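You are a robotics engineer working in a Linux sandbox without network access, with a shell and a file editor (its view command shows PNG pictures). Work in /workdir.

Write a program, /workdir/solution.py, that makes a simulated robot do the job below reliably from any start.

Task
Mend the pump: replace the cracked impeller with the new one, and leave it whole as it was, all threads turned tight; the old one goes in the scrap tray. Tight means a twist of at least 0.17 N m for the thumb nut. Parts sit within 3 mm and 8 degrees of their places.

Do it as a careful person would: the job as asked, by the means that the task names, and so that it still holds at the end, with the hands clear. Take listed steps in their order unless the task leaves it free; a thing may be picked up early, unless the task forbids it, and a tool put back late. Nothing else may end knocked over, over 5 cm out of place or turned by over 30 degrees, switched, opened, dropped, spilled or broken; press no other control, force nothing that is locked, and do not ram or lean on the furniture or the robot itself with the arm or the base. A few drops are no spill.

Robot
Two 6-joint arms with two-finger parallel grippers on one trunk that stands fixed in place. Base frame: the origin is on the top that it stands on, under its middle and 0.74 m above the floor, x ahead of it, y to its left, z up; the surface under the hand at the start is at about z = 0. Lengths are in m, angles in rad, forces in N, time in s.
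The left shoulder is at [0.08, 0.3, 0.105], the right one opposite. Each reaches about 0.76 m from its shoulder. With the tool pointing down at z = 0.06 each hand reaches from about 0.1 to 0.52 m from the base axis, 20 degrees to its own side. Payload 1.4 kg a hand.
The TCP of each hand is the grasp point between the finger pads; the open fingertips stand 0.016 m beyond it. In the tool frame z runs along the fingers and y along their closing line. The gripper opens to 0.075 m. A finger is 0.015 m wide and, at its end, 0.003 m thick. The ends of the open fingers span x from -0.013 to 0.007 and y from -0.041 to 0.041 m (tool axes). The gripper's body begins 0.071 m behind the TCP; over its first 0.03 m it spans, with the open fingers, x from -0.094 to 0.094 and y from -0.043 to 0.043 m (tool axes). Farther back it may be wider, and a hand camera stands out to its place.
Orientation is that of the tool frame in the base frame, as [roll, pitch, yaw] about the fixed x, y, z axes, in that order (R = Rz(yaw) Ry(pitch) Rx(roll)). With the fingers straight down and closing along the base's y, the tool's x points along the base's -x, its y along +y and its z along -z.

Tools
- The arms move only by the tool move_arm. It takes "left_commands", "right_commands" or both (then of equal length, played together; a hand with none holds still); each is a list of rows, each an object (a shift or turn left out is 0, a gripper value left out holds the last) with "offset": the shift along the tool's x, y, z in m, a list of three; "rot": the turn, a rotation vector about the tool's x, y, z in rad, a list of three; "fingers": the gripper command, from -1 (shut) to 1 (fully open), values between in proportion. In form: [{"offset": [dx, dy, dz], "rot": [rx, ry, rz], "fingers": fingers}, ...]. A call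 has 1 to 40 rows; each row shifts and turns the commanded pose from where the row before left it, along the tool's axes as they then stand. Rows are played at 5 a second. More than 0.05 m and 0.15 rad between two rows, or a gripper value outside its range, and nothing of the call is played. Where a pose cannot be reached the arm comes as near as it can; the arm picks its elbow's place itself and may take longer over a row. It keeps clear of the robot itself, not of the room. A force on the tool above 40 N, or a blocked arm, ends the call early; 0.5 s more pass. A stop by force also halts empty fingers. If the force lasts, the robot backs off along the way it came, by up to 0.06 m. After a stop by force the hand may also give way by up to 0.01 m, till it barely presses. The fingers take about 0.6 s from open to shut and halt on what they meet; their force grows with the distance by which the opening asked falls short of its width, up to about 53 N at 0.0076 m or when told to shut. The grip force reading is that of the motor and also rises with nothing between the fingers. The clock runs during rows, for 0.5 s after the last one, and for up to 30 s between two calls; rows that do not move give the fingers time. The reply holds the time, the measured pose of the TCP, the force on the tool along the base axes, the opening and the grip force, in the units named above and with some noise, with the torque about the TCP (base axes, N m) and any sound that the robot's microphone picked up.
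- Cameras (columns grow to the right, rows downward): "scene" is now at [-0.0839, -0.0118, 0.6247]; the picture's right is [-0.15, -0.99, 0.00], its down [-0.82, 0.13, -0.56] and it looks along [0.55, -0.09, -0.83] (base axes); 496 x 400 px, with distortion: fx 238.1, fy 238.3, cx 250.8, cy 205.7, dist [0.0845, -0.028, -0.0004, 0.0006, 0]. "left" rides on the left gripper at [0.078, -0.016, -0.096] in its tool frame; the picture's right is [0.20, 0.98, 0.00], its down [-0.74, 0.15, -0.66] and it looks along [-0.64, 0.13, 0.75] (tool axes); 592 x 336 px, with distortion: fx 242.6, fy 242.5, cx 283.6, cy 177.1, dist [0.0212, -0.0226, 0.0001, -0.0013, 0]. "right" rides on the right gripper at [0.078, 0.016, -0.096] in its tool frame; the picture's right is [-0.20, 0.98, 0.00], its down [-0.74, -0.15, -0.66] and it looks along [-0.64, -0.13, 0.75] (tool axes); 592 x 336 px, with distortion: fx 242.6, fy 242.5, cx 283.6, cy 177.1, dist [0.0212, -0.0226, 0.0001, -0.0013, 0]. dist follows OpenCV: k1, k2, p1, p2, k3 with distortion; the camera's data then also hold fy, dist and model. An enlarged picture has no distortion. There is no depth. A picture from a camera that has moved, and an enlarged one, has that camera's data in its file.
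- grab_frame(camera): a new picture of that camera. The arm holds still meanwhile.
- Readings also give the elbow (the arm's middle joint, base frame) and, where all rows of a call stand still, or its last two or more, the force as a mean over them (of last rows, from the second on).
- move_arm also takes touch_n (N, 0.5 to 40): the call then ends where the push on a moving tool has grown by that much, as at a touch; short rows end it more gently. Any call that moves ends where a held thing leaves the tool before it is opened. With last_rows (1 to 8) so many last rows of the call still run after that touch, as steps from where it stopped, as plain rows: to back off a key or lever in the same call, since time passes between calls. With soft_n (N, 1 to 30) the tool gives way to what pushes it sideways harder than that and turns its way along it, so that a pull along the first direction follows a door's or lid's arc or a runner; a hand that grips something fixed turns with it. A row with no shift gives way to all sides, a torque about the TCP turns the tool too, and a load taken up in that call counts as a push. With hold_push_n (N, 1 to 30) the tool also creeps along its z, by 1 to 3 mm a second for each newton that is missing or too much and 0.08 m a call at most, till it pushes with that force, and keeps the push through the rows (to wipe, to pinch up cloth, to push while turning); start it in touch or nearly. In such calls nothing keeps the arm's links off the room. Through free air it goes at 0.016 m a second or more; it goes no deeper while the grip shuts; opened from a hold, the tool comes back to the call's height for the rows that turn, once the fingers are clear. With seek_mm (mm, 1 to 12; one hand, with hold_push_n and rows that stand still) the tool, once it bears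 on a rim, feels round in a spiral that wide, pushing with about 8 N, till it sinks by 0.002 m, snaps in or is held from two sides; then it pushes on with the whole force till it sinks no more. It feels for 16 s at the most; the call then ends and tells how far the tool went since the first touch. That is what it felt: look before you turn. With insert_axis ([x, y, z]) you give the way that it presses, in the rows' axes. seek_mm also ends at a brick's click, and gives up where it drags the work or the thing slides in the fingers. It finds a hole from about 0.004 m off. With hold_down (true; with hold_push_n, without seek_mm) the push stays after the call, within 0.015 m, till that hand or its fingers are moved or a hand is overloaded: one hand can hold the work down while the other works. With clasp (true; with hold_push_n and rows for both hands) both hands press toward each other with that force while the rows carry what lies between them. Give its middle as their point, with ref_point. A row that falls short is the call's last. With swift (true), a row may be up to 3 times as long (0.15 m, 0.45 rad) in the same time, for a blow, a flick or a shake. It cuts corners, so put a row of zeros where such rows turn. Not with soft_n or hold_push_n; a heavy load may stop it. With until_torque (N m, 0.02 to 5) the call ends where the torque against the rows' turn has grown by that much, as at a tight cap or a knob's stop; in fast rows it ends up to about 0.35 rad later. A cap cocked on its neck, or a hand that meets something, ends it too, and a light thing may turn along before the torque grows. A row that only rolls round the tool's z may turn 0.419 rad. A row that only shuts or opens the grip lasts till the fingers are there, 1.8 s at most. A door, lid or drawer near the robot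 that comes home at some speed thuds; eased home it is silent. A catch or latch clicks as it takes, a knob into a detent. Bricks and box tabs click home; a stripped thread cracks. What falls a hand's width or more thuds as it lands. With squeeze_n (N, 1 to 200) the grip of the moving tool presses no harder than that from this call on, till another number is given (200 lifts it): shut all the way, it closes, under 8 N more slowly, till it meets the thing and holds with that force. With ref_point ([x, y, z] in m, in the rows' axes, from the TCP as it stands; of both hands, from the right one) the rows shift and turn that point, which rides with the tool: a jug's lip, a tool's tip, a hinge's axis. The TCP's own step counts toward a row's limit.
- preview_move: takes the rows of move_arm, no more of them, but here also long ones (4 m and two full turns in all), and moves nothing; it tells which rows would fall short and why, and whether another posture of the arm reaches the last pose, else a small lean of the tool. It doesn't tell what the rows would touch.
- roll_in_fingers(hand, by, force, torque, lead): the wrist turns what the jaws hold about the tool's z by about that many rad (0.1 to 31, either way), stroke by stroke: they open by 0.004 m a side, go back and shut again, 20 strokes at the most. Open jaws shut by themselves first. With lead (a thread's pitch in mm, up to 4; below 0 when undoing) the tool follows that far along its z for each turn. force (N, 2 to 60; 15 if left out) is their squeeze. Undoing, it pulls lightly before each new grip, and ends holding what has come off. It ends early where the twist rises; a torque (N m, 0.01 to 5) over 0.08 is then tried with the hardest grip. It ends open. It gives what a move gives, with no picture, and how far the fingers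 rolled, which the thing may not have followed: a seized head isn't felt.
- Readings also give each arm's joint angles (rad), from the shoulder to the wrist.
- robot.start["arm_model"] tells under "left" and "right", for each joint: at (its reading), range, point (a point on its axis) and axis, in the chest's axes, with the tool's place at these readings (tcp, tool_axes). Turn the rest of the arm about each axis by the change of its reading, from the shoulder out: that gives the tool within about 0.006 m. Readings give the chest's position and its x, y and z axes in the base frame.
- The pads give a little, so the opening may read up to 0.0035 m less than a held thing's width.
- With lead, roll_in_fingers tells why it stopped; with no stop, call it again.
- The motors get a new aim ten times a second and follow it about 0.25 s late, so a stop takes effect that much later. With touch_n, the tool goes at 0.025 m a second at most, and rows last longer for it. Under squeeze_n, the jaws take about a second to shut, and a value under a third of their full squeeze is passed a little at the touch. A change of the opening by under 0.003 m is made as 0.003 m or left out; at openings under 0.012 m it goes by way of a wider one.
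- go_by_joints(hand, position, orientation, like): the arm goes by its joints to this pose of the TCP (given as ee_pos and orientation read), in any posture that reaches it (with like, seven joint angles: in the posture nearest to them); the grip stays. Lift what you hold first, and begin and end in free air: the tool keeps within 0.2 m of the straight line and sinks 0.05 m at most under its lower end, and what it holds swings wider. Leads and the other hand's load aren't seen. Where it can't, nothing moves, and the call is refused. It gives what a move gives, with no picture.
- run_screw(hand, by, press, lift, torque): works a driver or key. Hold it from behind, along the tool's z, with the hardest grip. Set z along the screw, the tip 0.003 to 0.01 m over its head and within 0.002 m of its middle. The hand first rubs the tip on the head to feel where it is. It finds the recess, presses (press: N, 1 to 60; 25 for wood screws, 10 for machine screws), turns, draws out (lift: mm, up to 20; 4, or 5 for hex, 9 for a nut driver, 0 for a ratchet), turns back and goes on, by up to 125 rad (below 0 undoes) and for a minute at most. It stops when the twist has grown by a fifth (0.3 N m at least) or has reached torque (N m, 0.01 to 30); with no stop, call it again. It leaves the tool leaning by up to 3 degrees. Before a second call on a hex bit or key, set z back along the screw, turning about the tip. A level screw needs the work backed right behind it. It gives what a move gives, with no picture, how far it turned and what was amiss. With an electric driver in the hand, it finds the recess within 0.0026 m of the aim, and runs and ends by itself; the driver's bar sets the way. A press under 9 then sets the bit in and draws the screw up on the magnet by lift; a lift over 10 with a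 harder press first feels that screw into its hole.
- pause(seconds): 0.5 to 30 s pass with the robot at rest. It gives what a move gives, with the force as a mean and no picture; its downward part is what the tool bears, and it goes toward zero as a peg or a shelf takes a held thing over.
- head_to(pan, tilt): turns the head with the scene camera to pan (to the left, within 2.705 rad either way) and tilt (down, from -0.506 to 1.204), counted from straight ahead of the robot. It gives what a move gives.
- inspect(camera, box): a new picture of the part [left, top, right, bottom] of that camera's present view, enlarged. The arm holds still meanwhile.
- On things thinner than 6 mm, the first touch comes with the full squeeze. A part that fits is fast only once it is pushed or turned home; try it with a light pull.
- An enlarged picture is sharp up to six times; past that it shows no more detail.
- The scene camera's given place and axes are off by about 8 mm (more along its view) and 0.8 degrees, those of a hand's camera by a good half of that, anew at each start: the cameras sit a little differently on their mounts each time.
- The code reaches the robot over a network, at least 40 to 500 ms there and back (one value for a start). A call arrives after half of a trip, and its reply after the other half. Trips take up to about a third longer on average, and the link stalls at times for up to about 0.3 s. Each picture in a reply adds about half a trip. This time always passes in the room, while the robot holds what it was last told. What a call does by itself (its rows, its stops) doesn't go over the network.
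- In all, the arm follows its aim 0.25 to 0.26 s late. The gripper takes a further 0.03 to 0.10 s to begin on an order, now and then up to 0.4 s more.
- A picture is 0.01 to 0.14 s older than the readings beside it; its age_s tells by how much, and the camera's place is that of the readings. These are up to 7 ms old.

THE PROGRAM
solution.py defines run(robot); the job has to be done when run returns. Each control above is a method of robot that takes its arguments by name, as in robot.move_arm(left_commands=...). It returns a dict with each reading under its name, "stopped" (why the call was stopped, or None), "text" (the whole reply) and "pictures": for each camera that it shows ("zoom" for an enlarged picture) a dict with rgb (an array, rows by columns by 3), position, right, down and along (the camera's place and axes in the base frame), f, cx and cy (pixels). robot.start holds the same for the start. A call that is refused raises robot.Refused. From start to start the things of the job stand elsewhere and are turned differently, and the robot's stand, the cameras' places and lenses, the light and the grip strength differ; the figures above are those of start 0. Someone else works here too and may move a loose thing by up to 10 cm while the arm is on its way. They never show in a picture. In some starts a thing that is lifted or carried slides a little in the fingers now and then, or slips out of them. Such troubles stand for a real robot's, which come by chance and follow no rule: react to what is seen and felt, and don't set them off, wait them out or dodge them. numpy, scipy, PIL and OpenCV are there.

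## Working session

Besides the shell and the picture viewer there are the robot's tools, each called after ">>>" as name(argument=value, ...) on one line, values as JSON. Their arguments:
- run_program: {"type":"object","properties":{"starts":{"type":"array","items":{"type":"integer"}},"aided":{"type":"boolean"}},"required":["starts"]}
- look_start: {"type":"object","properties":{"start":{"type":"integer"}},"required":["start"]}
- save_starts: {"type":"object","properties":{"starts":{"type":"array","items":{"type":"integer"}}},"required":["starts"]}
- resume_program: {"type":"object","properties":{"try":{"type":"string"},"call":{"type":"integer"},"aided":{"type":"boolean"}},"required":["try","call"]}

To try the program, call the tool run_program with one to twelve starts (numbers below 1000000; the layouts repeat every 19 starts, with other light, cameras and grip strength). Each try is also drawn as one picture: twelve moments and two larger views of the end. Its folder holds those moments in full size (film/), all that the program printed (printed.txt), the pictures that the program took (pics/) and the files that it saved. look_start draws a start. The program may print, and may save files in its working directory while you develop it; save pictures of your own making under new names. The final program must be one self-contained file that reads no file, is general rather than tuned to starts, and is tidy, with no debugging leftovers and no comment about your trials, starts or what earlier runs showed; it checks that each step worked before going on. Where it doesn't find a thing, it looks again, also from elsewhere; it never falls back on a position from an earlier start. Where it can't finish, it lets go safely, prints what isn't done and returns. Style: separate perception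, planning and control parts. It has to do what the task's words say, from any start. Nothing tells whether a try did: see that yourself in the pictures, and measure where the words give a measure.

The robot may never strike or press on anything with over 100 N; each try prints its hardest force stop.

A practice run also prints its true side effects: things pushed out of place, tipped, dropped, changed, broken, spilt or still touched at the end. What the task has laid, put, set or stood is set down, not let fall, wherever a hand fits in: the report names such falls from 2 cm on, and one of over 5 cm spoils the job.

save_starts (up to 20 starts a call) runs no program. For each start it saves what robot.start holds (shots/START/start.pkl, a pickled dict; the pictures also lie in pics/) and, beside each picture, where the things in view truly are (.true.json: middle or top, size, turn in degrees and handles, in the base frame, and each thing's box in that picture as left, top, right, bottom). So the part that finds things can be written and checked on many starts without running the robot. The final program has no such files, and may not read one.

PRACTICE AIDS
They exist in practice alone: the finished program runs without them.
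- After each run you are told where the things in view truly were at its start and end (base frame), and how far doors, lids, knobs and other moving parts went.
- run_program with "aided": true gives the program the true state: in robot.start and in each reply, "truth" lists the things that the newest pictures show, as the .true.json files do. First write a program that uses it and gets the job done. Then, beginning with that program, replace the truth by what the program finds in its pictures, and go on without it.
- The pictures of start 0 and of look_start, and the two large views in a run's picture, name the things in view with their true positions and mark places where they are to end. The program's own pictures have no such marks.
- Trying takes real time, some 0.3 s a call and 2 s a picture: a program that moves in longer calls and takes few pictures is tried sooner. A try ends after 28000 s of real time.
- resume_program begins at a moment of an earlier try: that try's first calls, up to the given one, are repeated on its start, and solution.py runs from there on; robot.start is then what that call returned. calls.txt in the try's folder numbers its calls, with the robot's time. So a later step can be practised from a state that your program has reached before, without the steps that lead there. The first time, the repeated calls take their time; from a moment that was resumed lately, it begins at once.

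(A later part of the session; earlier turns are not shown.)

```bash
cd /workdir && cat src/5_job.py | sed -n 420,760p
```

```text
        part.pose = part.resting(np.r_[part.middle(T)[:2], spot[2]], levelled(T)[:3, :3])
        if not self.regard(arm, part, 0.008):
            raise Lost(part, arm, "does not stand where it was put")

    def put_aside(self, arm, part):
        """Leaves a loose part standing on the table, where this arm can take it from straight above."""
        for _ in range(6):
            carrier = arm
            if not arm.holds:
                plans = {each: self.plan_grasp(each, part) for each in self.arms}
                carrier = min(plans, key=lambda each: plans[each][1] - 5 * (each is arm))
                if carrier is arm and part.pose[2, 3] < 0.008 and lean(part.pose) < 0.1 and not leaning(plans[arm][0]):
                    return
                self.pick_up(carrier, part)
            self.set_down(carrier, self.resting_place(part, [arm] + [carrier] * (carrier is not arm)))
            if not tipped(part.pose):
                return
        raise Trouble(f"the {part.name} will not stand upright")

    def free_hands(self):
        """Lets go of whatever is held, where it is safe to, and rises clear."""
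        for arm in self.away:
            if arm.holds and not arm.holds.fitted:
                self.put_aside(arm, arm.holds)
            else:
                arm.let_go(max(arm.opening, NUT_OPENING))
                arm.move(raised(arm.pose, 0.025), 0.012)

    # ---- mating

    def hover(self, arm, aim):
        """Holds the part where a dip of the shoulder will bring it to the aim, as the camera confirms."""
        part = arm.holds
        tolerance = np.array([0.0008, 0.0008, 0.002, 0.02, 0.02, part.turn_play])
        for looks in range(5):
            self.sight_load(arm)
            chain = arm.chain.carrying(part.grip)
            q = chain.solve(aim, arm.q)
            q[SHOULDER] += 0.0055 / chain.pose_and_jacobian(q)[1][2, SHOULDER]
            miss = gap(chain.pose(arm.q), chain.pose(q))
            if looks == 4 or max(np.hypot(*miss[:2]) / tolerance[0], *np.abs(miss / tolerance)) < 1.4:
                return chain
            if np.linalg.norm(miss[:3]) > 0.005 or abs(miss[5]) > 0.05 + part.turn_play:
                arm.move(chain.pose(q) @ inverse(part.grip), 0.005)
            arm.settle(chain, chain.pose(q), tolerance, tries=5)

    def press_home(self, arm):
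        """Pushes the held part straight down as far as it goes."""
        part = arm.holds
        chain = arm.chain.carrying(part.grip)
        now = levelled(chain.pose(arm.q))
        arm.slide(chain, raised(now, part.seat - 0.012 - now[2, 3]), part.push)

    def mate(self, arm, contact):
        """Brings the held part to the pose where it meets the pump, feels for the fit and pushes it on.

        A part that stays on top is at a known height, which shows how far along its line of sight the
        camera misplaces it; the next aim allows for that."""
        part, error = arm.holds, np.zeros(3)
        self.travel(arm, raised(contact, 0.012) @ inverse(part.grip) @ pose((-0.03 * (part is self.cover), 0, 0)))
        for _ in range(5):
            chain = self.hover(arm, pose(error) @ contact)
            entry = part.entry + error[2]
            arm.dip(chain, chain.pose(arm.q)[2, 3] - entry + 0.005, force=1.5)
            arm.shut(FIRM)
            if chain.pose(arm.q)[2, 3] > entry - part.bite and not part.soft:
                arm.seek(max(part.push / 2, 3))
            self.press_home(arm)
            if chain.pose(arm.q)[2, 3] > entry - part.bite - 0.005:
                self.sight_load(arm)
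            now = levelled(arm.pose @ part.grip)
            if now[2, 3] < entry - part.bite and apart(now, contact) < 0.004:
                part.fitted, part.pose = True, pose(self.in_pump(part, now[2, 3])[:3, 3], now[:3, :3])
                return
            sight = now[:3, 3] - (arm.pose @ arm.mount)[:3, 3]
            if abs(now[2, 3] - part.entry) < 0.005:
                error = sight / sight[2] * np.clip(now[2, 3] - part.entry, -0.003, 0.003)
            arm.slide(chain, raised(now, part.entry + 0.009 - now[2, 3]), part.push + 4)
            arm.shut(part.squeeze)
        raise Trouble(f"the {part.name} would not go on")


# ======================================================================================
# The job
# ======================================================================================

LEAD = 0.001 / (2 * np.pi)  # of the studs' thread, per radian
THREAD_START = 0.082        # height of a nut's foot where its thread takes
TIGHT, TWIST = 0.17, 0.29   # N m: the twist that is asked for, and the twist aimed at
NUT_OPENING = 0.034


class Job(Handling):
    """Each step starts from what is known at the time, so that it can be taken up again after a mishap."""

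    def __init__(self, robot):
        super().__init__(robot)
        self.worker, self.drags = None, [0.07]

    def survey(self):
        self.find_pump()
        for part in self.nuts + [self.cover, self.old]:
            part.pose = self.in_pump(part, part.seat)
        self.worker = min(self.arms, key=lambda arm: np.linalg.norm(arm.chain.foot - self.pump[:3, 3]))
        for arm in self.arms:
            self.meet_pump(arm)
        self.search(self.tray)
        self.search(self.new)

    # ---- the thumb nuts

    def nut_rolls(self, arm, nut):
        position = self.in_pump(nut, COVER_TOP + 0.003 + nut.hold_at)[:3, 3]
        low, high = stroke_range(arm.chain, position, 0.012, hand_points(NUT_OPENING), self.blocks(arm, pump=False))
        if high - low < 0.5:
            raise Trouble(f"there is no room to turn the {nut.name}")
        return low, high

    def wind(self, arm, nut, roll, push=0.0):
        """Turns a gripped nut until the tool has this roll, following its thread."""
        start = arm.chain.roll_of(arm.pose)
        centre = np.r_[nut.pose[:2, 3], arm.pose[2, 3]]
        poses = arm.chain.sweep(arm.chain.tool_at(centre, start),
                                arm.chain.tool_at(centre + ((roll - start) * LEAD - push) * UP, roll), turn_pace=0.38)
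        arm.play(arm.led(arm.chain.follow(poses, arm.q)), rest=0)
        angle = wrap(arm.chain.roll_of(arm.pose) - roll) + roll - start
        nut.pose = raised(nut.pose, angle * LEAD)
        return angle

    def regrip(self, arm, nut, roll, trim, look, squeeze=FIRM):
        """Opens the fingers, swings them back round a nut and shuts them; trim learns what the swing misses by."""
        arm.holds = None
        goal = arm.chain.tool_at(nut.grasp_point(), roll)
        start = arm.chain.tool_at(nut.grasp_point(), arm.chain.roll_of(arm.pose))
        poses = arm.chain.sweep(start, pose(trim) @ goal, turn_pace=0.38)
        arm.play([arm.q, NUT_OPENING] + arm.led(arm.chain.follow(poses, arm.q)), rest=0)
        trim[:] = np.clip(trim + 0.5 * gap(arm.pose, goal)[:3], -0.003, 0.003)
        for _ in range(2):
            if look:
                self.gauge(arm, nut)
            arm.settle(arm.chain, arm.chain.tool_at(nut.grasp_point(), roll), (0.0025, 0.0025, 0.0025, 0.025, 0.025, 0.1), tries=3)
            if self.close_on(arm, nut, squeeze):
                return
            arm.let_go(NUT_OPENING)
            look = True
        raise Lost(nut, arm, "could not be gripped")

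    def lifts_off(self, arm, roll):
        """Pulls lightly on a gripped nut; tells whether it has left its stud."""
        height = arm.pose[2, 3]
        upright = arm.chain.tool_at(arm.pose[:3, 3], roll)
        arm.move(raised(upright, 0.007))
        if arm.pose[2, 3] > height + 0.0015:
            arm.slide(arm.chain, raised(upright, 0.011), most_force=7)
            if arm.pose[2, 3] > height + 0.007:
                return True
            arm.move(upright)
        return False

    def unscrew(self, nut):
        arm = self.worker
        if nut.fitted:
            low, high = self.nut_rolls(arm, nut)
            self.take_from_pump(arm, nut, low, NUT_OPENING)
            trim, turned = np.zeros(3), 0.0
            for strokes in itertools.count():
                turned += self.wind(arm, nut, high)
                if nut.pose[2, 3] > THREAD_START - 0.0003 and self.lifts_off(arm, high):
                    break
                if turned > 12 * 2 * np.pi or strokes > 80:
                    raise Trouble(f"the {nut.name} does not come off")
                self.regrip(arm, nut, low, trim, look=strokes % 4 == 0)
            nut.fitted = False
        self.put_aside(arm, nut)

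    def twist(self, arm):
        """The twist on a nut that is being turned on: the reading, less the arm's own drag in free strokes."""
        return arm.twist - np.clip(np.median(self.drags), 0.04, 0.12)

    def screw_on(self, nut):
        arm = self.worker
        low, high = self.nut_rolls(arm, nut)
        if nut.fitted:
            self.take_from_pump(arm, nut, high, NUT_OPENING, SLIPPING)
        else:
            self.fetch(arm, nut)
            contact = self.in_pump(nut, nut.entry)[:3, 3]
            self.mate(arm, placed(*contact, tool_yaw(arm.chain.tool_at(contact, min(high, MOST_ROLL - 0.25)))))
            if nut.pose[2, 3] < nut.seat - 0.002:
                arm.slide(arm.chain, raised(arm.pose, 0.022), most_force=7)
                nut.fitted, nut.upset = False, True
                raise Trouble(f"the {nut.name} slides down its stud, as if the wrong way up")
        trim = np.zeros(3)
        for strokes in range(int(14 * 2 * np.pi / (high - low))):
            left, starting = (nut.pose[2, 3] - nut.seat) / LEAD, nut.pose[2, 3] > THREAD_START - 0.001
            self.wind(arm, nut, np.clip(high - left, low, high), push=0.002 * starting)
            if left < high - low or self.twist(arm) > 0.08 and nut.pose[2, 3] < nut.seat + 0.0025:
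                return self.release(arm, nut, NUT_OPENING)
            self.drags.append(arm.twist)
            self.regrip(arm, nut, high, trim, starting or strokes % 3 == 0 or left < 2 * (high - low), SLIPPING)
        raise Trouble(f"the {nut.name} does not run down its stud")

    def turn_tight(self, arm, nut, high, low, twists):
        """Turns a nut on in small steps; tells whether the twist got well above tight."""
        centre, roll = np.r_[nut.pose[:2, 3], arm.pose[2, 3]], high
        while roll > low:
            roll = max(roll - (0.06 if max(twists[-3:]) > 0.08 else 0.18), low)
            arm.play(arm.led([arm.chain.solve(arm.chain.tool_at(centre, roll), arm.q)]), rest=2)
            twists.append(self.twist(arm))
            slipping = sum(twist > 1.2 * TIGHT for twist in twists) >= 10
            if min(twists[-1], twists[-2] + 0.07) >= TWIST or slipping:
                return True
        return False

    def tighten(self, nut):
        arm = self.worker
        low, high = self.nut_rolls(arm, nut)
        self.take_from_pump(arm, nut, high, NUT_OPENING)
        twists = [0.1]  # the nut may be down already, so the first steps are small
        for _ in range(8):
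            if self.turn_tight(arm, nut, high, low, twists):
                self.release(arm, nut, NUT_OPENING)
                self.gauge(arm, nut)
                if nut.pose[2, 3] > nut.seat + 0.0035:
                    raise Trouble(f"the {nut.name} is not down on the cover")
                return
            self.regrip(arm, nut, high, np.zeros(3), look=True)
        raise Trouble(f"the {nut.name} does not get tight")

    # ---- the cover and the impellers

    def take_by_the_middle(self, arm, part):
        above = self.in_pump(part, part.entry + part.hold_at)[:3, 3]
        tool, _ = best_grasp(arm.chain, above, 0.016, hand_points(part.open_width), self.blocks(arm, pump=False))
        self.take_from_pump(arm, part, arm.chain.roll_of(tool), part.open_width)

    def draw_out(self, arm, part, most_force):
        self.take_by_the_middle(arm, part)
        chain = arm.chain.carrying(part.grip)
        arm.slide(chain, raised(part.pose, part.entry + 0.006 - part.pose[2, 3]), most_force)
        if chain.pose(arm.q)[2, 3] < part.entry:
            raise Trouble(f"the {part.name} is stuck")
        part.fitted = False

    def take_off_cover(self):
        if self.cover.fitted:
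            self.draw_out(self.worker, self.cover, 20)
        self.put_aside(self.worker, self.cover)

    def scrap_old(self):
        arm = self.arm_for(self.old.grasp_point() + 0.03 * UP, self.tray.pose[:3, 3] + 0.06 * UP)
        if self.old.fitted:
            self.draw_out(arm, self.old, 33)
        elif self.old_in_tray() and self.plan_grasp(arm, self.old)[1] > 20:
            return
        else:
            self.fetch(arm, self.old)
        for _ in range(3):
            self.carry_over(arm, self.tray.pose[:3, 3], TRAY_TOP + 0.018)
            if self.regard(arm, self.tray, 0.02):
                break
            self.search(self.tray, arm)
        self.set_down(arm, self.tray.pose[:3, 3] * (1, 1, 0) + TRAY_FLOOR * UP)
        if not self.regard(arm, self.tray, 0.01):
            raise Lost(self.tray, arm, "is no longer where it stood")
        if not self.old_in_tray():
            raise Trouble(f"the {self.old.name} is not in the tray")

    def best_entry(self, arm, part, grip):
        """The cost of the best pose in which a part with this grip can meet the pump, and that pose."""
        points, blocks, choices = hand_points(part.open_width), self.blocks(arm, pump=False), []
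        for yaw in np.arange(0, 2 * np.pi - 0.01, part.period):
            contact = self.in_pump(part, part.entry) @ placed(0, 0, 0, yaw)
            tool = raised(contact, 0.005) @ inverse(grip)
            strain = 100 * max(abs(arm.chain.roll_of(tool)) - MOST_ROLL + 0.15, 0) + 3 * (part is self.cover and yaw > 0)
            choices.append((strain + (grasp_cost(arm.chain, tool, 0.01, points, blocks) if strain < 20 else 1e3), contact))
        return min(choices, key=lambda choice: choice[0])

    def install(self, arm, part):
        """Fits a part and sees that it is home."""
        if part.fitted:
            self.take_by_the_middle(arm, part)
            arm.shut(FIRM)
            self.press_home(arm)
            part.pose = levelled(arm.pose @ part.grip)
        else:
            self.fetch(arm, part, lambda T: self.best_entry(arm, part, inverse(T) @ levelled(part.pose))[0])
            self.mate(arm, self.best_entry(arm, part, part.grip)[1])
        self.release(arm, part)
        if not self.gauge(arm, part, 0.006):
            raise Lost(part, arm, "is not seen in its place")
        if part.pose[2, 3] > part.seat + 0.002:
            raise Trouble(f"the {part.name} is not home")
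        part.pose[2, 3] = part.seat

    def fit_new(self):
        self.install(self.arm_for(self.new.grasp_point() + 0.02 * UP, self.pump[:3, 3] + 0.12 * UP), self.new)

    # ---- the whole

    def steps(self):
        return ([("find the pump and the parts", self.survey)]
                + [(f"take off {nut.name}", self.unscrew, nut) for nut in self.nuts]
                + [("take off the cover", self.take_off_cover), ("put the cracked impeller in the tray", self.scrap_old),
                   ("fit the new impeller", self.fit_new), ("put the cover on", lambda: self.install(self.worker, self.cover))]
                + [(f"screw on {nut.name}", self.screw_on, nut) for nut in self.nuts]
                + [(f"tighten {nut.name}", self.tighten, nut) for nut in self.nuts[::-1]]
                + [("clear the hands", self.clear_hands)])

    def carry_out(self, step, *args):
        """Does a step; after a mishap it frees the hands, finds what is lost and takes the step up again."""
        lost = None
        for tries in itertools.count(1):
            try:
                if tries > 1:
                    self.free_hands()
                if lost:
                    self.search(lost.thing, lost.arm)
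                    lost = None
                return step(*args)
            except Trouble as trouble:
                if tries == 8 or lost and not isinstance(trouble, Lost):
                    raise
                print(f"{trouble}; trying again")
                lost = trouble if isinstance(trouble, Lost) else None


def run(robot):
    job = Job(robot)
    steps = job.steps()
    for k, (name, step, *args) in enumerate(steps):
        try:
            job.carry_out(step, *args)
        except (Trouble, robot.Refused) as trouble:
            print(f"Stopped, because {trouble}. Not done: {'; '.join(name for name, *_ in steps[k:])}.")
            with contextlib.suppress(Trouble, robot.Refused):
                job.free_hands()
                job.clear_hands()
            return
    print("The pump is mended.")
```

```bash
cd /workdir && cat src/4_control.py
```

```text
# ======================================================================================
# Control: one soft arm with its gripper and camera
# ======================================================================================

STIFFNESS = np.array([80, 80, 80, 10, 10, 10.0])                   # N m per rad of lag
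STICKING = np.array([0.008, 0.016, 0.013, 0.009, 0.010, 0.011])    # lag at which a joint breaks loose
SLIDING = np.array([0.005, 0.010, 0.007, 0.005, 0.007, 0.007])     # lag while it slides
SCATTER = np.array([0.003, 0.0035, 0.004, 0.0035, 0.0025, 0.003])  # how far a small step strays
JOINT_SETS = [np.array(chosen) for chosen in itertools.product((False, True), repeat=6) if any(chosen)]
WIDEST = 0.075


class Arm:
    """Commands are kept as joint angles, so the lag behind them tells the load on each joint."""

    def __init__(self, robot, side):
        start = robot.start
        self.robot, self.side = robot, side
        self.motors = Chain(start["arm_model"][side], pose(start["chest position"], np.transpose(start["chest axes"])))
        self.chain = self.motors
        self.errors = np.zeros(9)
        self.doubt = np.diag(np.square([0.02] * 3 + [0.04] * 3 + [0.015, 0.015, 0.02]))
        self.read(start)
        self.home, self.command, self.sent, self.holds = self.pose, None, None, None
        self.lens = View(start["pictures"][side])
        self.mount = inverse(self.pose) @ self.lens.pose

    @property
    def pose(self):
        return self.chain.pose(self.q)

    def read(self, reply):
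        def reading(name):
            return reply[f"{self.side}_{name}"]
        T = pose(reading("ee_pos"), Rotation.from_euler("xyz", reading("orientation")).as_matrix())
        self.q = self.motors.solve(T, np.array(reading("joint angles"))[self.motors.joints], margin=-0.1)
        self.opening, self.twist = reading("opening"), reading("wrist_torque")[2]

    def resync(self):
        """Makes the command known by sending the arm to where it stands."""
        q = np.clip(self.q, self.motors.low + 0.005, self.motors.high - 0.005)
        T = self.motors.pose(q)
        try:
            self.read(self.robot.go_by_joints(hand=self.side, position=T[:3, 3].tolist(),
                                              orientation=Rotation.from_matrix(T[:3, :3]).as_euler("xyz").tolist()))
        except self.robot.Refused:
            pass
        self.command = self.sent = q

    def play(self, steps, rest=1, **options):
        """Plays joint commands and, given as plain numbers, openings of the fingers."""
        if self.command is None:
            self.resync()
        rows, swift = [], False
        sag = self.straining(self.chain, self.holds.weight if self.holds else 0)
        for step in steps:
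            if np.isscalar(step):
                rows.append({"fingers": float(np.clip(2 * step / WIDEST - 1, -1, 1))})
                continue
            self.command, step = step, np.clip(step + sag, self.motors.low + 0.004, self.motors.high - 0.004)
            size = gap(self.motors.pose(self.sent), self.motors.pose(step))
            pieces = int(max(np.linalg.norm(size[:3]) / 0.12, np.linalg.norm(size[3:]) / 0.44)) + 1
            swift |= np.linalg.norm(size[:3]) > 0.048 or np.linalg.norm(size[3:]) > 0.145
            for q in np.linspace(self.sent, step, pieces + 1)[1:]:
                move = inverse(self.motors.pose(self.sent)) @ self.motors.pose(q)
                rows.append({"offset": move[:3, 3].tolist(), "rot": Rotation.from_matrix(move[:3, :3]).as_rotvec().tolist()})
                self.sent = q
        rows += [{} for _ in range(rest)]
        stopped = None
        while rows and not stopped:
            reply = self.robot.move_arm(**{f"{self.side}_commands": rows[:40]}, swift=bool(swift), **options)
            self.read(reply)
            rows, stopped = rows[40:], reply["stopped"]
        if stopped:
            self.resync()
        if self.holds and self.opening < self.holds.least_width:
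            part, self.holds = self.holds, None
            part.pose = levelled(self.pose @ part.grip)
            raise Lost(part, self, "slipped out of the fingers")
        return not stopped

    def led(self, path, start=None):
        """Commands that run ahead of a joint path by as much as friction makes the joints trail."""
        way, commands = np.zeros(6), []
        for before, q in zip([self.q if start is None else start, *path], path):
            way = np.clip(way + (q - before) / 0.004, -1, 1)
            commands.append(q + way * SLIDING)
        return commands

    def straining(self, chain, force=0.0, twist=0.0):
        """The lag at which the joints exert an upward force and a twist about the vertical."""
        return chain.pose_and_jacobian(self.q)[1].T @ (0, 0, force, 0, 0, twist) / STIFFNESS

    def glide(self, *legs, opening=None):
        """Moves through legs of tool poses, with a short halt at each corner."""
        poses = [T for leg in legs for T in leg + leg[-1:]]
        return self.play([opening] * (opening is not None) + self.led(self.chain.follow(poses, self.q)), rest=0)

    def move(self, goal, pace=0.008, opening=None):
        return self.glide(self.chain.sweep(self.pose, goal, pace, 0.2), opening=opening)

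    def settle(self, chain, goal, tolerance, tries=10):
        """Nudges as few joints as it takes until the chain's end is within tolerance of the goal."""
        goal = chain.pose(chain.solve(goal, self.q))
        for attempt in range(tries + 1):
            T, J = chain.pose_and_jacobian(self.q)
            miss, J = gap(T, goal) / tolerance, J / np.array(tolerance)[:, None]
            if max(np.hypot(*miss[:2]), *np.abs(miss[2:])) < 1:
                return True
            if attempt == tries:
                return False
            options = []
            for chosen in JOINT_SETS:
                step = np.zeros(6)
                step[chosen] = np.linalg.lstsq(J[:, chosen], miss, rcond=None)[0]
                step = np.clip(step, np.minimum(chain.low + 0.015 - self.q, 0), np.maximum(chain.high - 0.015 - self.q, 0))
                options.append((np.square(miss - J @ step).sum() + 0.6 * np.square(J * SCATTER * chosen).sum(), step))
            step = min(options, key=lambda option: option[0])[1]
            kick = np.sign(step) * np.maximum(np.abs(step) + SLIDING, 1.1 * STICKING)
            self.play([self.q + kick, self.q + step + np.sign(step) * SLIDING])

    def dip(self, chain, depth, force):
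        """Lowers the chain's end by the shoulder alone, so that no other joint strays, and leans on it."""
        lever = chain.pose_and_jacobian(self.q)[1][2, SHOULDER]
        shoulder = np.eye(6)[SHOULDER]
        angle = -depth / lever - np.sign(lever) * SLIDING[SHOULDER] - force * lever / STIFFNESS[SHOULDER]
        self.play([self.q + shoulder * angle * share for share in np.linspace(0, 1, 6)])

    def slide(self, chain, goal, most_force, step=0.004):
        """Pushes or pulls the chain's end straight to the goal, harder while it is held back."""
        way, force = np.sign(goal[2, 3] - chain.pose(self.q)[2, 3]), 0.0
        for _ in range(40):
            left = way * (goal[2, 3] - chain.pose(self.q)[2, 3])
            if left < 0.001 or force > most_force:
                break
            aim = chain.solve(raised(goal, -way * max(left - step, 0)), self.q)
            command = self.led([aim])[0] + self.straining(chain, way * force)
            self.play(list(np.linspace(self.command, command, 3)[1:]))
            gain = left - way * (goal[2, 3] - chain.pose(self.q)[2, 3])
            force = max(force + (3 if gain < 0.3 * min(step, left) else -1.5 if gain > 1.2 * step else 0), 0)
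        self.relax()
        return left < 0.001

    def seek(self, force):
        """Feels round in a small spiral until the held part sinks in."""
        self.play([], rest=5, hold_push_n=force, seek_mm=4)
        self.resync()

    def relax(self):
        self.play([self.q], rest=0)

    def shut(self, squeeze):
        self.play([self.q, 0.0], rest=0, squeeze_n=squeeze)

    def let_go(self, opening):
        self.holds = None
        self.play([self.q, opening], rest=0)

    # ---- the hand's camera

    def picture(self, points):
        """A picture from the hand, enlarged on the given points."""
        self.lens.pose = self.pose @ self.mount
        view = View(self.robot.inspect(camera=self.side, box=frame_around(self.lens, points))["pictures"]["zoom"])
        view.pose = self.lens.pose
        return view

    def look(self, points):
        """Such a picture with the fingers left out."""
        return self.picture(points).covering([apply(self.pose, corners) for corners in finger_solids(self.opening)])

    def past_load(self, view):
        return view.covering(self.holds.solids(self.pose @ self.holds.grip), 0.002) if self.holds else view

    def find_camera(self):
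        """Finds where the camera truly sits on the hand, from the outline of the open fingers."""
        view = self.picture(apply(self.pose, list(itertools.product((-0.03, 0.02), (-0.058, 0.058), (-0.01, 0.02)))))
        shape = finger_shape(self.opening, self.mount[:3, 3])
        fit = locate(view, shape, self.pose, span=0.012, depth=0.016, spread=(0.01,) * 3 + (0.007,) * 3)
        if fit.support > 0.5:
            self.mount = inverse(fit.pose) @ view.pose
        return fit.support > 0.5

    def uncertainty(self, T, sloppiness):
        """The covariance, in its own frame, of a fixed thing's pose as the hand sees it."""
        tool, J = self.chain.pose_and_jacobian(self.q)
        J = np.r_[J[:3] + np.cross(J[3:].T, T[:3, 3] - tool[:3, 3]).T, J[3:]]
        J = np.r_[T[:3, :3].T @ J[:3], T[:3, :3].T @ J[3:]]
        return sloppiness ** 2 * (J @ J.T + np.diag(np.square([0.05] * 3 + [0.3] * 3)))

    def correct(self, true_pose):
        """Learns the joints' offsets and the foot's place from a sighting of the tool's true pose."""
        def foot_shift():
            return placed(*self.errors[6:8], 0, self.errors[8])
        T, J = self.motors.corrected(foot_shift(), self.errors[:6]).pose_and_jacobian(self.q)
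        H = np.c_[J, np.eye(6)[:, :2], np.r_[np.cross(UP, T[:3, 3]), UP]]
        noise = 0.005 ** 2 * J @ J.T + np.diag(np.square([0.0005] * 3 + [0.005] * 3))
        self.doubt[:6, :6] += 0.002 ** 2 * np.eye(6)
        gain = self.doubt @ H.T @ np.linalg.inv(H @ self.doubt @ H.T + noise)
        self.errors = self.errors + gain @ gap(T, true_pose)
        self.doubt = self.doubt - gain @ H @ self.doubt
        offsets = self.motors.corrected(foot_shift(), 0).solve(true_pose, self.q + self.errors[:6], margin=-0.5) - self.q
        self.chain = self.motors.corrected(foot_shift(), offsets)


class Head:
    """The scene camera."""

    def __init__(self, robot):
        self.robot, self.mount = robot, np.eye(4)
        self.lens = View(robot.start["pictures"]["scene"])

    def look(self, points):
        """A picture from the head, enlarged on the given points."""
        aimed = copy.copy(self.lens)
        aimed.pose = aimed.pose @ self.mount
        view = View(self.robot.inspect(camera="scene", box=frame_around(aimed, points))["pictures"]["zoom"])
        view.pose = view.pose @ self.mount
        return view

    def glances(self):
        """Whole pictures: first as the head stands, then turned to other parts of the table."""
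        for aim in (None, (0.0, 1.0), (0.6, 1.0), (-0.6, 1.0), (0.0, 0.8)):
            if aim:
                self.robot.head_to(pan=aim[0], tilt=aim[1])
            self.lens = View(self.robot.grab_frame(camera="scene")["pictures"]["scene"])
            yield copy.copy(self.lens)

    def level(self, T):
        """Calibrates the camera on a thing seen at pose T that stands on the table; gives its pose after that."""
        camera = self.lens.pose @ self.mount
        tilt = levelled(T)[:3, :3] @ T[:3, :3].T
        fix = pose(camera[:3, 3] - tilt @ camera[:3, 3], tilt)
        fix = pose(-camera[:3, 2] * (fix @ T)[2, 3] / camera[2, 2]) @ fix
        self.mount = inverse(self.lens.pose) @ fix @ camera
        return fix @ T


def frame_around(view, points):
    """The box of a camera's picture that holds the points."""
    pixels = view.project(points).reshape(-1, 2)
    low = np.clip(pixels.min(0), 0, view.size - 30)
    high = np.clip(pixels.max(0), low + 30, view.size)
    return [int(value) for value in (*low, *high)]
```

```bash
cd /workdir && sed -n 330,644p src/2_perception.py
```

```text
    if not shown.any():
        return []
    size = radius * view.f / np.median(apply(inverse(view.pose), spots[shown])[:, 2])
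    u, v = np.split(slope_image(view, max(size / 8, 1.2)), 2, axis=2)
    uu, uv, vv = (cv2.GaussianBlur((a * b).sum(2), (0, 0), size / 2) for a, b in ((u, u), (u, v), (v, v)))
    strength = np.sqrt(np.maximum(uu + vv - np.hypot(uu - vv, 2 * uv), 0) / 2)
    return highest_peaks(spots, shown * view.sample(strength, pixels), 0.02, count)


def sweep_grid(view, shape, spots, yaws, count):
    """The few best upright poses for a shape among a grid of spots and some turns."""
    step, spots = spots[0, 1, 1] - spots[0, 0, 1], spots.reshape(-1, 3)
    off_centre = np.abs(view.project(spots) / view.size - 0.5).max(1)
    if off_centre.min() > 0.45:
        return []
    middle, spots = spots[off_centre.argmin()], spots[off_centre < 0.5]
    slopes = slope_image(view, max(1.5, step * view.f / np.linalg.norm(middle - view.pose[:3, 3])))
    bare = copy.copy(view)
    bare.covered, merits = view.blank(), np.zeros((len(yaws), len(spots)))
    for row, yaw in zip(merits, yaws):
        shown, _, normals = shape.mapped(turn(yaw * UP)).seen(bare, inverse(view.pose) @ pose(middle))
        thinning = len(shown) // 70 + 1
        shown, normals = shown[::thinning], normals[::thinning]
        if len(shown):
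            row[:] = likeness(shown, normals, view.sample(slopes, view.project(spots[:, None] + shown["at"])))
    found = []
    for _ in range(count):
        turned, at = np.unravel_index(merits.argmax(), merits.shape)
        found.append(placed(*spots[at], yaws[turned]))
        merits[:, np.linalg.norm(spots - spots[at], axis=1) < 0.018] = 0
    return found


# ======================================================================================
# Perception: the shapes of the parts, each with its origin under its axis
# ======================================================================================

VANE_ANGLE = np.pi / 6  # of an impeller in the pump
STUDS = [0.041 * np.array([np.cos(angle), np.sin(angle), 0]) for angle in np.radians([0, 120, 240])]
BOARD_HALF, BOARD_TOP = np.array([0.062, 0.085]), 0.015
SEAT, FLANGE, SHAFT_TIP, STUD_TIP = 0.050, 0.072, 0.074, 0.0875
COVER_TOP = FLANGE + 0.004
TRAY_HALF, TRAY_FLOOR, TRAY_TOP = np.array([0.0542, 0.0483]), 0.004, 0.028
LEAFLET = np.array([(x, y, z) for x, z in ((0, 0), (0.135, 0.265)) for y in (-0.21, 0.21)])
LEAFLET_LEAN = np.arctan2(LEAFLET[2, 0], LEAFLET[2, 2])


def board_shape():
    (x, y), lists = BOARD_HALF, []
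    for side in (1, -1):
        lists += [rim(0.0041, 0.0162, 14, -YELLOW, centre=(side * 0.05, end * 0.073)) for end in (1, -1)]
        lists.append(line((side * x, -0.078, BOARD_TOP), (side * x, 0.078, BOARD_TOP), (side, 0, 0), 24, YELLOW, FAR, 0.5))
        lists.append(line((-0.056, side * y, BOARD_TOP), (0.056, side * y, BOARD_TOP), (0, side, 0), 18, YELLOW, FAR, 0.5))
    hoses = [(0, side * along, 0.038, 0.06, 0.013) for side in (1, -1) for along in (0.05, 0.062, 0.074)]
    return Shape(lists, [(0, 0, 0.06, 0.0708, 0.0495), (0, 0, BOARD_TOP, 0.06, 0.036)] + hoses)


def pump_solids():
    """The flange, the body and the two hose stubs."""
    stubs = [np.array([(x, side * y, 0.049 + z) for x, z, _ in ring(0.011, 0, 8) for y in (0.036, 0.087)]) for side in (1, -1)]
    return [drum(0.05, 0.06, FLANGE), drum(0.036, BOARD_TOP, 0.06)] + stubs


def flange_shape():
    return Shape([rim(0.03427, FLANGE, 80, -LIGHT), rim(0.032, FLANGE, 80, LIGHT),
                  rim(0.04994, 0.0712, 100, YELLOW, FAR, 0.5)])


def wall(radius, bottom, top, count, sign, centre=(0, 0)):
    """Upright lines round a drum, of which those at its sides show."""
    return np.concatenate([line((*at[:2], bottom), (*at[:2], top), out, count, sign, GRAZING)
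                           for at, out in zip(ring(radius, 0, 16, centre), ring(1, 0, 16))])


def stud_shape(foot):
    lists = [rim(0.00292, 0.0869, 12, -YELLOW, FAR), wall(0.003, foot + 0.001, 0.0865, 8, -YELLOW)]
    return Shape(lists + [rim(0.003, foot, 12, -YELLOW, NEAR)] * (foot == FLANGE), [(0, 0, foot + 0.001, 0.0859, 0.0022)])


def cover_shape():
    lists = [rim(0.05, 0.004, 100, YELLOW, FAR), rim(0.05, 0.004, 100, EITHER, NEAR, 0.4),
             rim(0.0151, 0.004, 30, EITHER, NEAR, 0.5), rim(0.0129, 0.006, 36, -LIGHT, NEAR),
             rim(0.0129, 0.0226, 36, LIGHT, NEAR)]
    return Shape(lists, [(0, 0, 0.006, 0.0226, 0.0127), (0, 0, -0.004, 0.0036, 0.0497)])


def holes_shape():
    return Shape([rim(0.0035, 0.004, 18, -0.7 * (YELLOW + LIGHT), centre=stud) for stud in STUDS])


def nut_shape(sign):
    return Shape([rim(0.01055, 0.016, 44, sign), rim(0.0032, 0.016, 20)],
                 [(0, 0, 0.005, 0.0155, 0.012), (0, 0, 0, 0.005, 0.008)])


def tumbled_nut_shape():
    """What shows of a nut from any side."""
    rims = (0.01055, 0.016, 36), (0.0032, 0.016, 14), (0.0105, 0.006, 36), (0.0068, 0, 24), (0.004, 0, 16)
    walls = [wall(0.0113, 0.0068, 0.0145, 8, EITHER), wall(0.0074, 0.001, 0.005, 4, EITHER)]
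    return Polished([rim(*size) for size in rims] + walls, [(0, 0, 0.0063, 0.0156, 0.0102), (0, 0, 0.0004, 0.0063, 0.0065)])


def stem_shape():
    return Shape([rim(0.0081, 0.0378, 40, EITHER, FAR), rim(0.0077, 0.0205, 30, EITHER, NEAR)],
                 [(0, 0, 0.021, 0.0373, 0.0071)])


def six_vanes(vane):
    return sum((vane.mapped(turn(k * np.pi / 3 * UP)) for k in range(6)), stem_shape())


def seated_shape():
    """What shows of an impeller down in the bore: its stem and the tops of its vanes."""
    return six_vanes(Shape(line((0.0135, side * 0.00235, 0.0201), (0.0227, side * 0.00155, 0.0201), (0, side, 0), 6, LIGHT)
                           for side in (1, -1)))


def impeller_shape(sign):
    foot, top, bead, tip = 0.00125, 0.0201, 0.00204, (0.02546, 0)
    lists = [rim(bead, z, 8, sign, OUTLINE, centre=tip) for z in (foot, top)] + [wall(bead, foot, top, 6, sign, tip)]
    lists += [line((0.0128, side * 0.0024, z), (0.0227, side * 0.00155, z), (0, side, 0), 6, sign, OUTLINE)
              for side in (1, -1) for z in (foot, top)]
    blade = np.array([(x, side * y, z) for x, y in ((0.011, 0.00255), (0.0247, 0.0014)) for side in (1, -1) for z in (foot, top)])
    hub = Shape([rim(0.01224, z, 40, sign, OUTLINE) for z in (foot, 0.0205)] + [rim(0.0045, foot, 24, -LIGHT)],
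                [(0, 0, foot + 0.0003, 0.02, 0.0115)], [drum(0.01224, foot, 0.0205), drum(0.0079, 0.0205, 0.0383)])
    return hub + six_vanes(Shape(lists, solids=[blade, drum(bead, foot, top, 12, tip)]))


def tray_shape():
    corners = box(TRAY_HALF, 0.001, TRAY_TOP)
    lists = [line(0.9 * start + 0.1 * end, 0.1 * start + 0.9 * end, unit((start + end) * (1, 1, 0)), 20, RED, OUTLINE)
             for start, end in zip(corners, np.roll(corners, 2, axis=0))]
    return Shape(lists, solids=[corners])


def leaflet_shape():
    """The outline of the leaflet, which leans back from its foot along x."""
    lists = [line(LEAFLET[0], LEAFLET[1], (-1, 0, 0), 24, -YELLOW), line(LEAFLET[2], LEAFLET[3], UP, 12)]
    return Shape(lists + [line(LEAFLET[k], LEAFLET[k + 2], LEAFLET[k], 12) for k in (0, 1)])


def finger_shape(opening, eye):
    """The edges of both fingers in the tool's frame, for a camera at eye."""
    lists = []
    for side in (1, -1):
        y = side * opening / 2
        if side * (y - eye[1]) > 0.008:
            lists.append(line((0.005, y + side * 1e-4, 0.016), (-0.004, y + side * 1e-4, 0.016), UP, 12, -LIGHT))
            lists.append(line((-0.00846, y + side * 1e-4, 0.013), (-0.03104, y + side * 1e-4, -0.02), (-1, 0, 1), 30, -LIGHT))
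        for (y0, z0), (y1, z1), count in (((0.00287, 0.0132), (0.00662, -0.0078), 20), ((0.0085, -0.0147), (0.01488, -0.03), 12)):
            lists.append(line((0.007, y + side * y0, z0), (0.007, y + side * y1, z1), (0, side, 0), count, -LIGHT))
        lists.append(line((0.006, y + side * 0.0008, 0.016), (0.006, y + side * 0.0018, 0.016), UP, 4, -LIGHT))
    return Shape(lists)


def finger_solids(opening):
    """The fingers and the slide behind them as convex solids in the tool's frame."""
    solids = [np.array(list(itertools.product((0.01, -0.094), (-0.06, 0.06), (-0.052, -0.068))))]
    for side in (1, -1):
        cuts = [[(x, side * (opening / 2 + y), z) for x in (0.007, -0.0064 - 0.684 * (0.016 - z)) for y in (0, thickness)]
                for z, thickness in ((0.016, 0.0024), (-0.012, 0.0074), (-0.052, 0.024))]
        solids += [np.array(lower + upper) for lower, upper in zip(cuts, cuts[1:])]
    return solids


# ======================================================================================
# Perception: the loose things
# ======================================================================================

FIRM, SLIPPING = 200, 30  # squeezes: the hardest, and one that slips before a nut is strained


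class Thing:
    """Something loose. Its bulk is given as tiers of (radius, bottom, top); period is the turn after
    which it looks the same, and marks are small features that alone tell that turn. Once it is upset
    it may lie at any of the leans in stances. A search takes a fit for it from the support convincing on."""
    colour = period = marks = None
    stances, convincing = (0.0,), 0.5

    def __init__(self, name):
        self.name, self.pose, self.upset, self.decoys = name, None, False, []
        self.radius, self.height = max(tier[0] for tier in self.tiers), self.tiers[-1][2]

    def solids(self, T, margin=0.0):
        return [apply(T, drum(radius + margin, bottom - margin / 2, top + margin / 2)) for radius, bottom, top in self.tiers]

    def bounds(self, T, margin=0.0):
        return np.vstack(self.solids(T, margin))

    def middle(self, T):
        return apply(T, self.height / 2 * UP)

    def resting(self, spot, rotation):
        """The pose in which it has this rotation and touches down with its middle over a spot."""
        T = pose(spot - rotation[:, 2] * self.height / 2, rotation)
        return raised(T, spot[2] - self.bounds(T)[:, 2].min())

    def share_shown(self, view, T):
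        return shown_at(view, self.bounds(T))[1].mean()

    def turns(self):
        """The turns about its axis that a search has to try."""
        return np.arange(-self.period / 2, self.period / 2, 0.12) if self.period and not self.marks else (0.0,)

    def candidates(self, view, area, ground):
        """Poses in an area where a picture suggests it; ground lifts points onto what they stand over."""
        spots = ground(grid(area, self.radius / 8))
        if self.colour is not None:
            return blobs(view, self.colour, spots, self.tiers[0][2] * 0.6, 3)
        found = sweep_grid(view, self.shape, spots, self.turns(), 2)
        return found + [T for T in knots(view, spots, self.radius, 5) if all(apart(T, other) > self.radius for other in found)]

    def measure(self, view, guess, span, spread, any_turn=False, squash=None):
        """Fits it to a picture near a guess; spread is how far it may stray: level, in height and in lean."""
        level, height, tilt = spread
        if tipped(guess):
            tilt, axes = max(tilt, self.unsteady), np.kron(np.eye(2), guess[:3, :3])
            spread = axes.T @ np.diag(np.square([level, level, height, tilt, tilt, 30 if any_turn else 0.2])) @ axes
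            yaws = np.arange(-np.pi, np.pi, self.turn_step) if any_turn else (0.0,)
            return locate(view, self.tumbled, guess, span, 0.79 * height * (self.radius > 0.02), yaws, spread, squash)
        spread = (level, level, height, tilt, tilt, 1e-3 if not self.period else 30 if any_turn else 0.1)
        fit = locate(view, self.shape, guess, span, 1.3 * height, self.turns() if any_turn else (0.0,), spread, squash)
        if self.marks and fit.support > 0.3:
            fit = locate(view, self.shape, best_turn(view, self.marks, fit.pose, self.period), 0.001, spread=spread[:5] + (0.02,))
        return fit

    def recognise(self, view, spot, spread, fits=()):
        """The best among given fits and those of its stances on a spot; one that sinks into the ground counts for less."""
        def merit(fit):
            sunk = spot[2] - apply(fit.pose, np.outer((0, self.height), UP))[:, 2].min()
            return (fit.support - 50 * max(sunk - 0.002, 0)) * (fit.count > 30 and self.share_shown(view, fit.pose) > 0.5)
        fits = list(fits)
        for angle in self.stances if self.upset else (0.0,):
            if not fits or max(map(merit, fits)) < 0.85:
                fits.append(self.measure(view, self.resting(spot, turn([0, angle, 0]) @ turn(VANE_ANGLE * UP)), 0.02, spread, True))
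        best = max(fits, key=merit)
        return Fit(best.pose, merit(best), best.count)


class Tray(Thing):
    shape, colour, period = tray_shape(), RED, np.pi
    tiers = [(0.06, 0, TRAY_TOP)]

    def contains(self, points):
        return np.all(np.abs(apply(inverse(self.pose), points)[..., :2]) < TRAY_HALF, axis=-1)


class Part(Thing):
    """A part of the pump. Its foot first meets the pump at the height entry, is on once it has sunk by
    bite, and is home at seat; seated is what shows of it there, and tumbled what shows when it is tipped.
    It is gripped at its waist, where it is width wide, with the tool hold_at above its foot; the tool may
    lean by most_lean before the gripper's body nears the table."""
    squeeze, soft, weight, turn_play = FIRM, False, 0.0, 0.05
    most_lean, unsteady, turn_step = 0.66, 0.15, np.pi / 9

    def __init__(self, name, axis=np.zeros(3), fitted=True):
        super().__init__(name)
        self.axis, self.fitted, self.grip = axis, fitted, None
        self.least_width = self.width * (0.3 if self.soft else 0.55)
        self.headroom = self.height - self.hold_at + 0.016  # the rise that takes the fingertips off it

    @property
    def open_width(self):
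        return self.width + 0.02

    def grasp_point(self):
        """Where the tool grips it in the pump, in which it cannot lie below its seat."""
        return apply(self.pose, (self.hold_at + max(self.seat - self.pose[2, 3], 0) * self.fitted) * UP)


class Nut(Part):
    shape, seated, tumbled = nut_shape(EITHER), nut_shape(-YELLOW), tumbled_nut_shape()
    tiers = [(0.0074, 0, 0.006), (0.0113, 0.006, 0.016)]
    stances, convincing, unsteady = (0.0, 0.91, np.pi / 2, np.pi, 0.42), 0.55, 0.05
    waist, hold_at, width, turn_play = 0.0108, 0.0245, 0.023, 0.3
    seat, entry, bite, push = COVER_TOP, STUD_TIP, 0.004, 2


class Cover(Part):
    shape, seated, tumbled, marks = cover_shape() + holes_shape(), cover_shape(), cover_shape(), holes_shape()
    tiers = [(0.05, 0, 0.004), (0.015, 0.004, 0.025)]
    colour, period, stances, convincing = YELLOW, 2 * np.pi / 3, (0.0, 0.3, 0.55), 0.6
    waist, hold_at, width, weight, turn_play = 0.0145, 0.0235, 0.026, 3.0, 0.012
    seat, entry, bite, push = FLANGE, STUD_TIP, 0.006, 8

    def candidates(self, view, area, ground):
        """Its colour does not stand out against the pump, so places all over that are added."""
        spots = ground(grid(area, 0.028)).reshape(-1, 3)
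        spots = spots[(spots[:, 2] >= FLANGE) & shown_at(view, spots)[1]]
        return super().candidates(view, area, ground) + [pose(spot + 0.004 * UP) for spot in spots]


class Impeller(Part):
    """It is taken by its stem, or across its vanes where the stem does not point up."""
    shape = tumbled = impeller_shape(EITHER)
    tiers = [(0.0275, 0, 0.0205), (0.0082, 0.0205, 0.039)]
    seated, period, stances = seated_shape(), np.pi / 3, (0.0, 2.3, np.pi, np.pi / 2, 0.8, 0.4)
    hold_at, most_lean, turn_step = 0.042, 0.8, 0.17
    seat, entry, bite, push = SEAT, SHAFT_TIP, 0.008, 30

    def stem_up(self):
        return self.pose is None or lean(self.pose) < 1.3

    @property
    def waist(self):
        return 0.030 if self.stem_up() else 0.011

    @property
    def width(self):
        return 0.016 if self.stem_up() else 2 * self.radius


class NewImpeller(Impeller):
    shape = tumbled = impeller_shape(-YELLOW)
    colour, squeeze, soft = -YELLOW, 12, True
```

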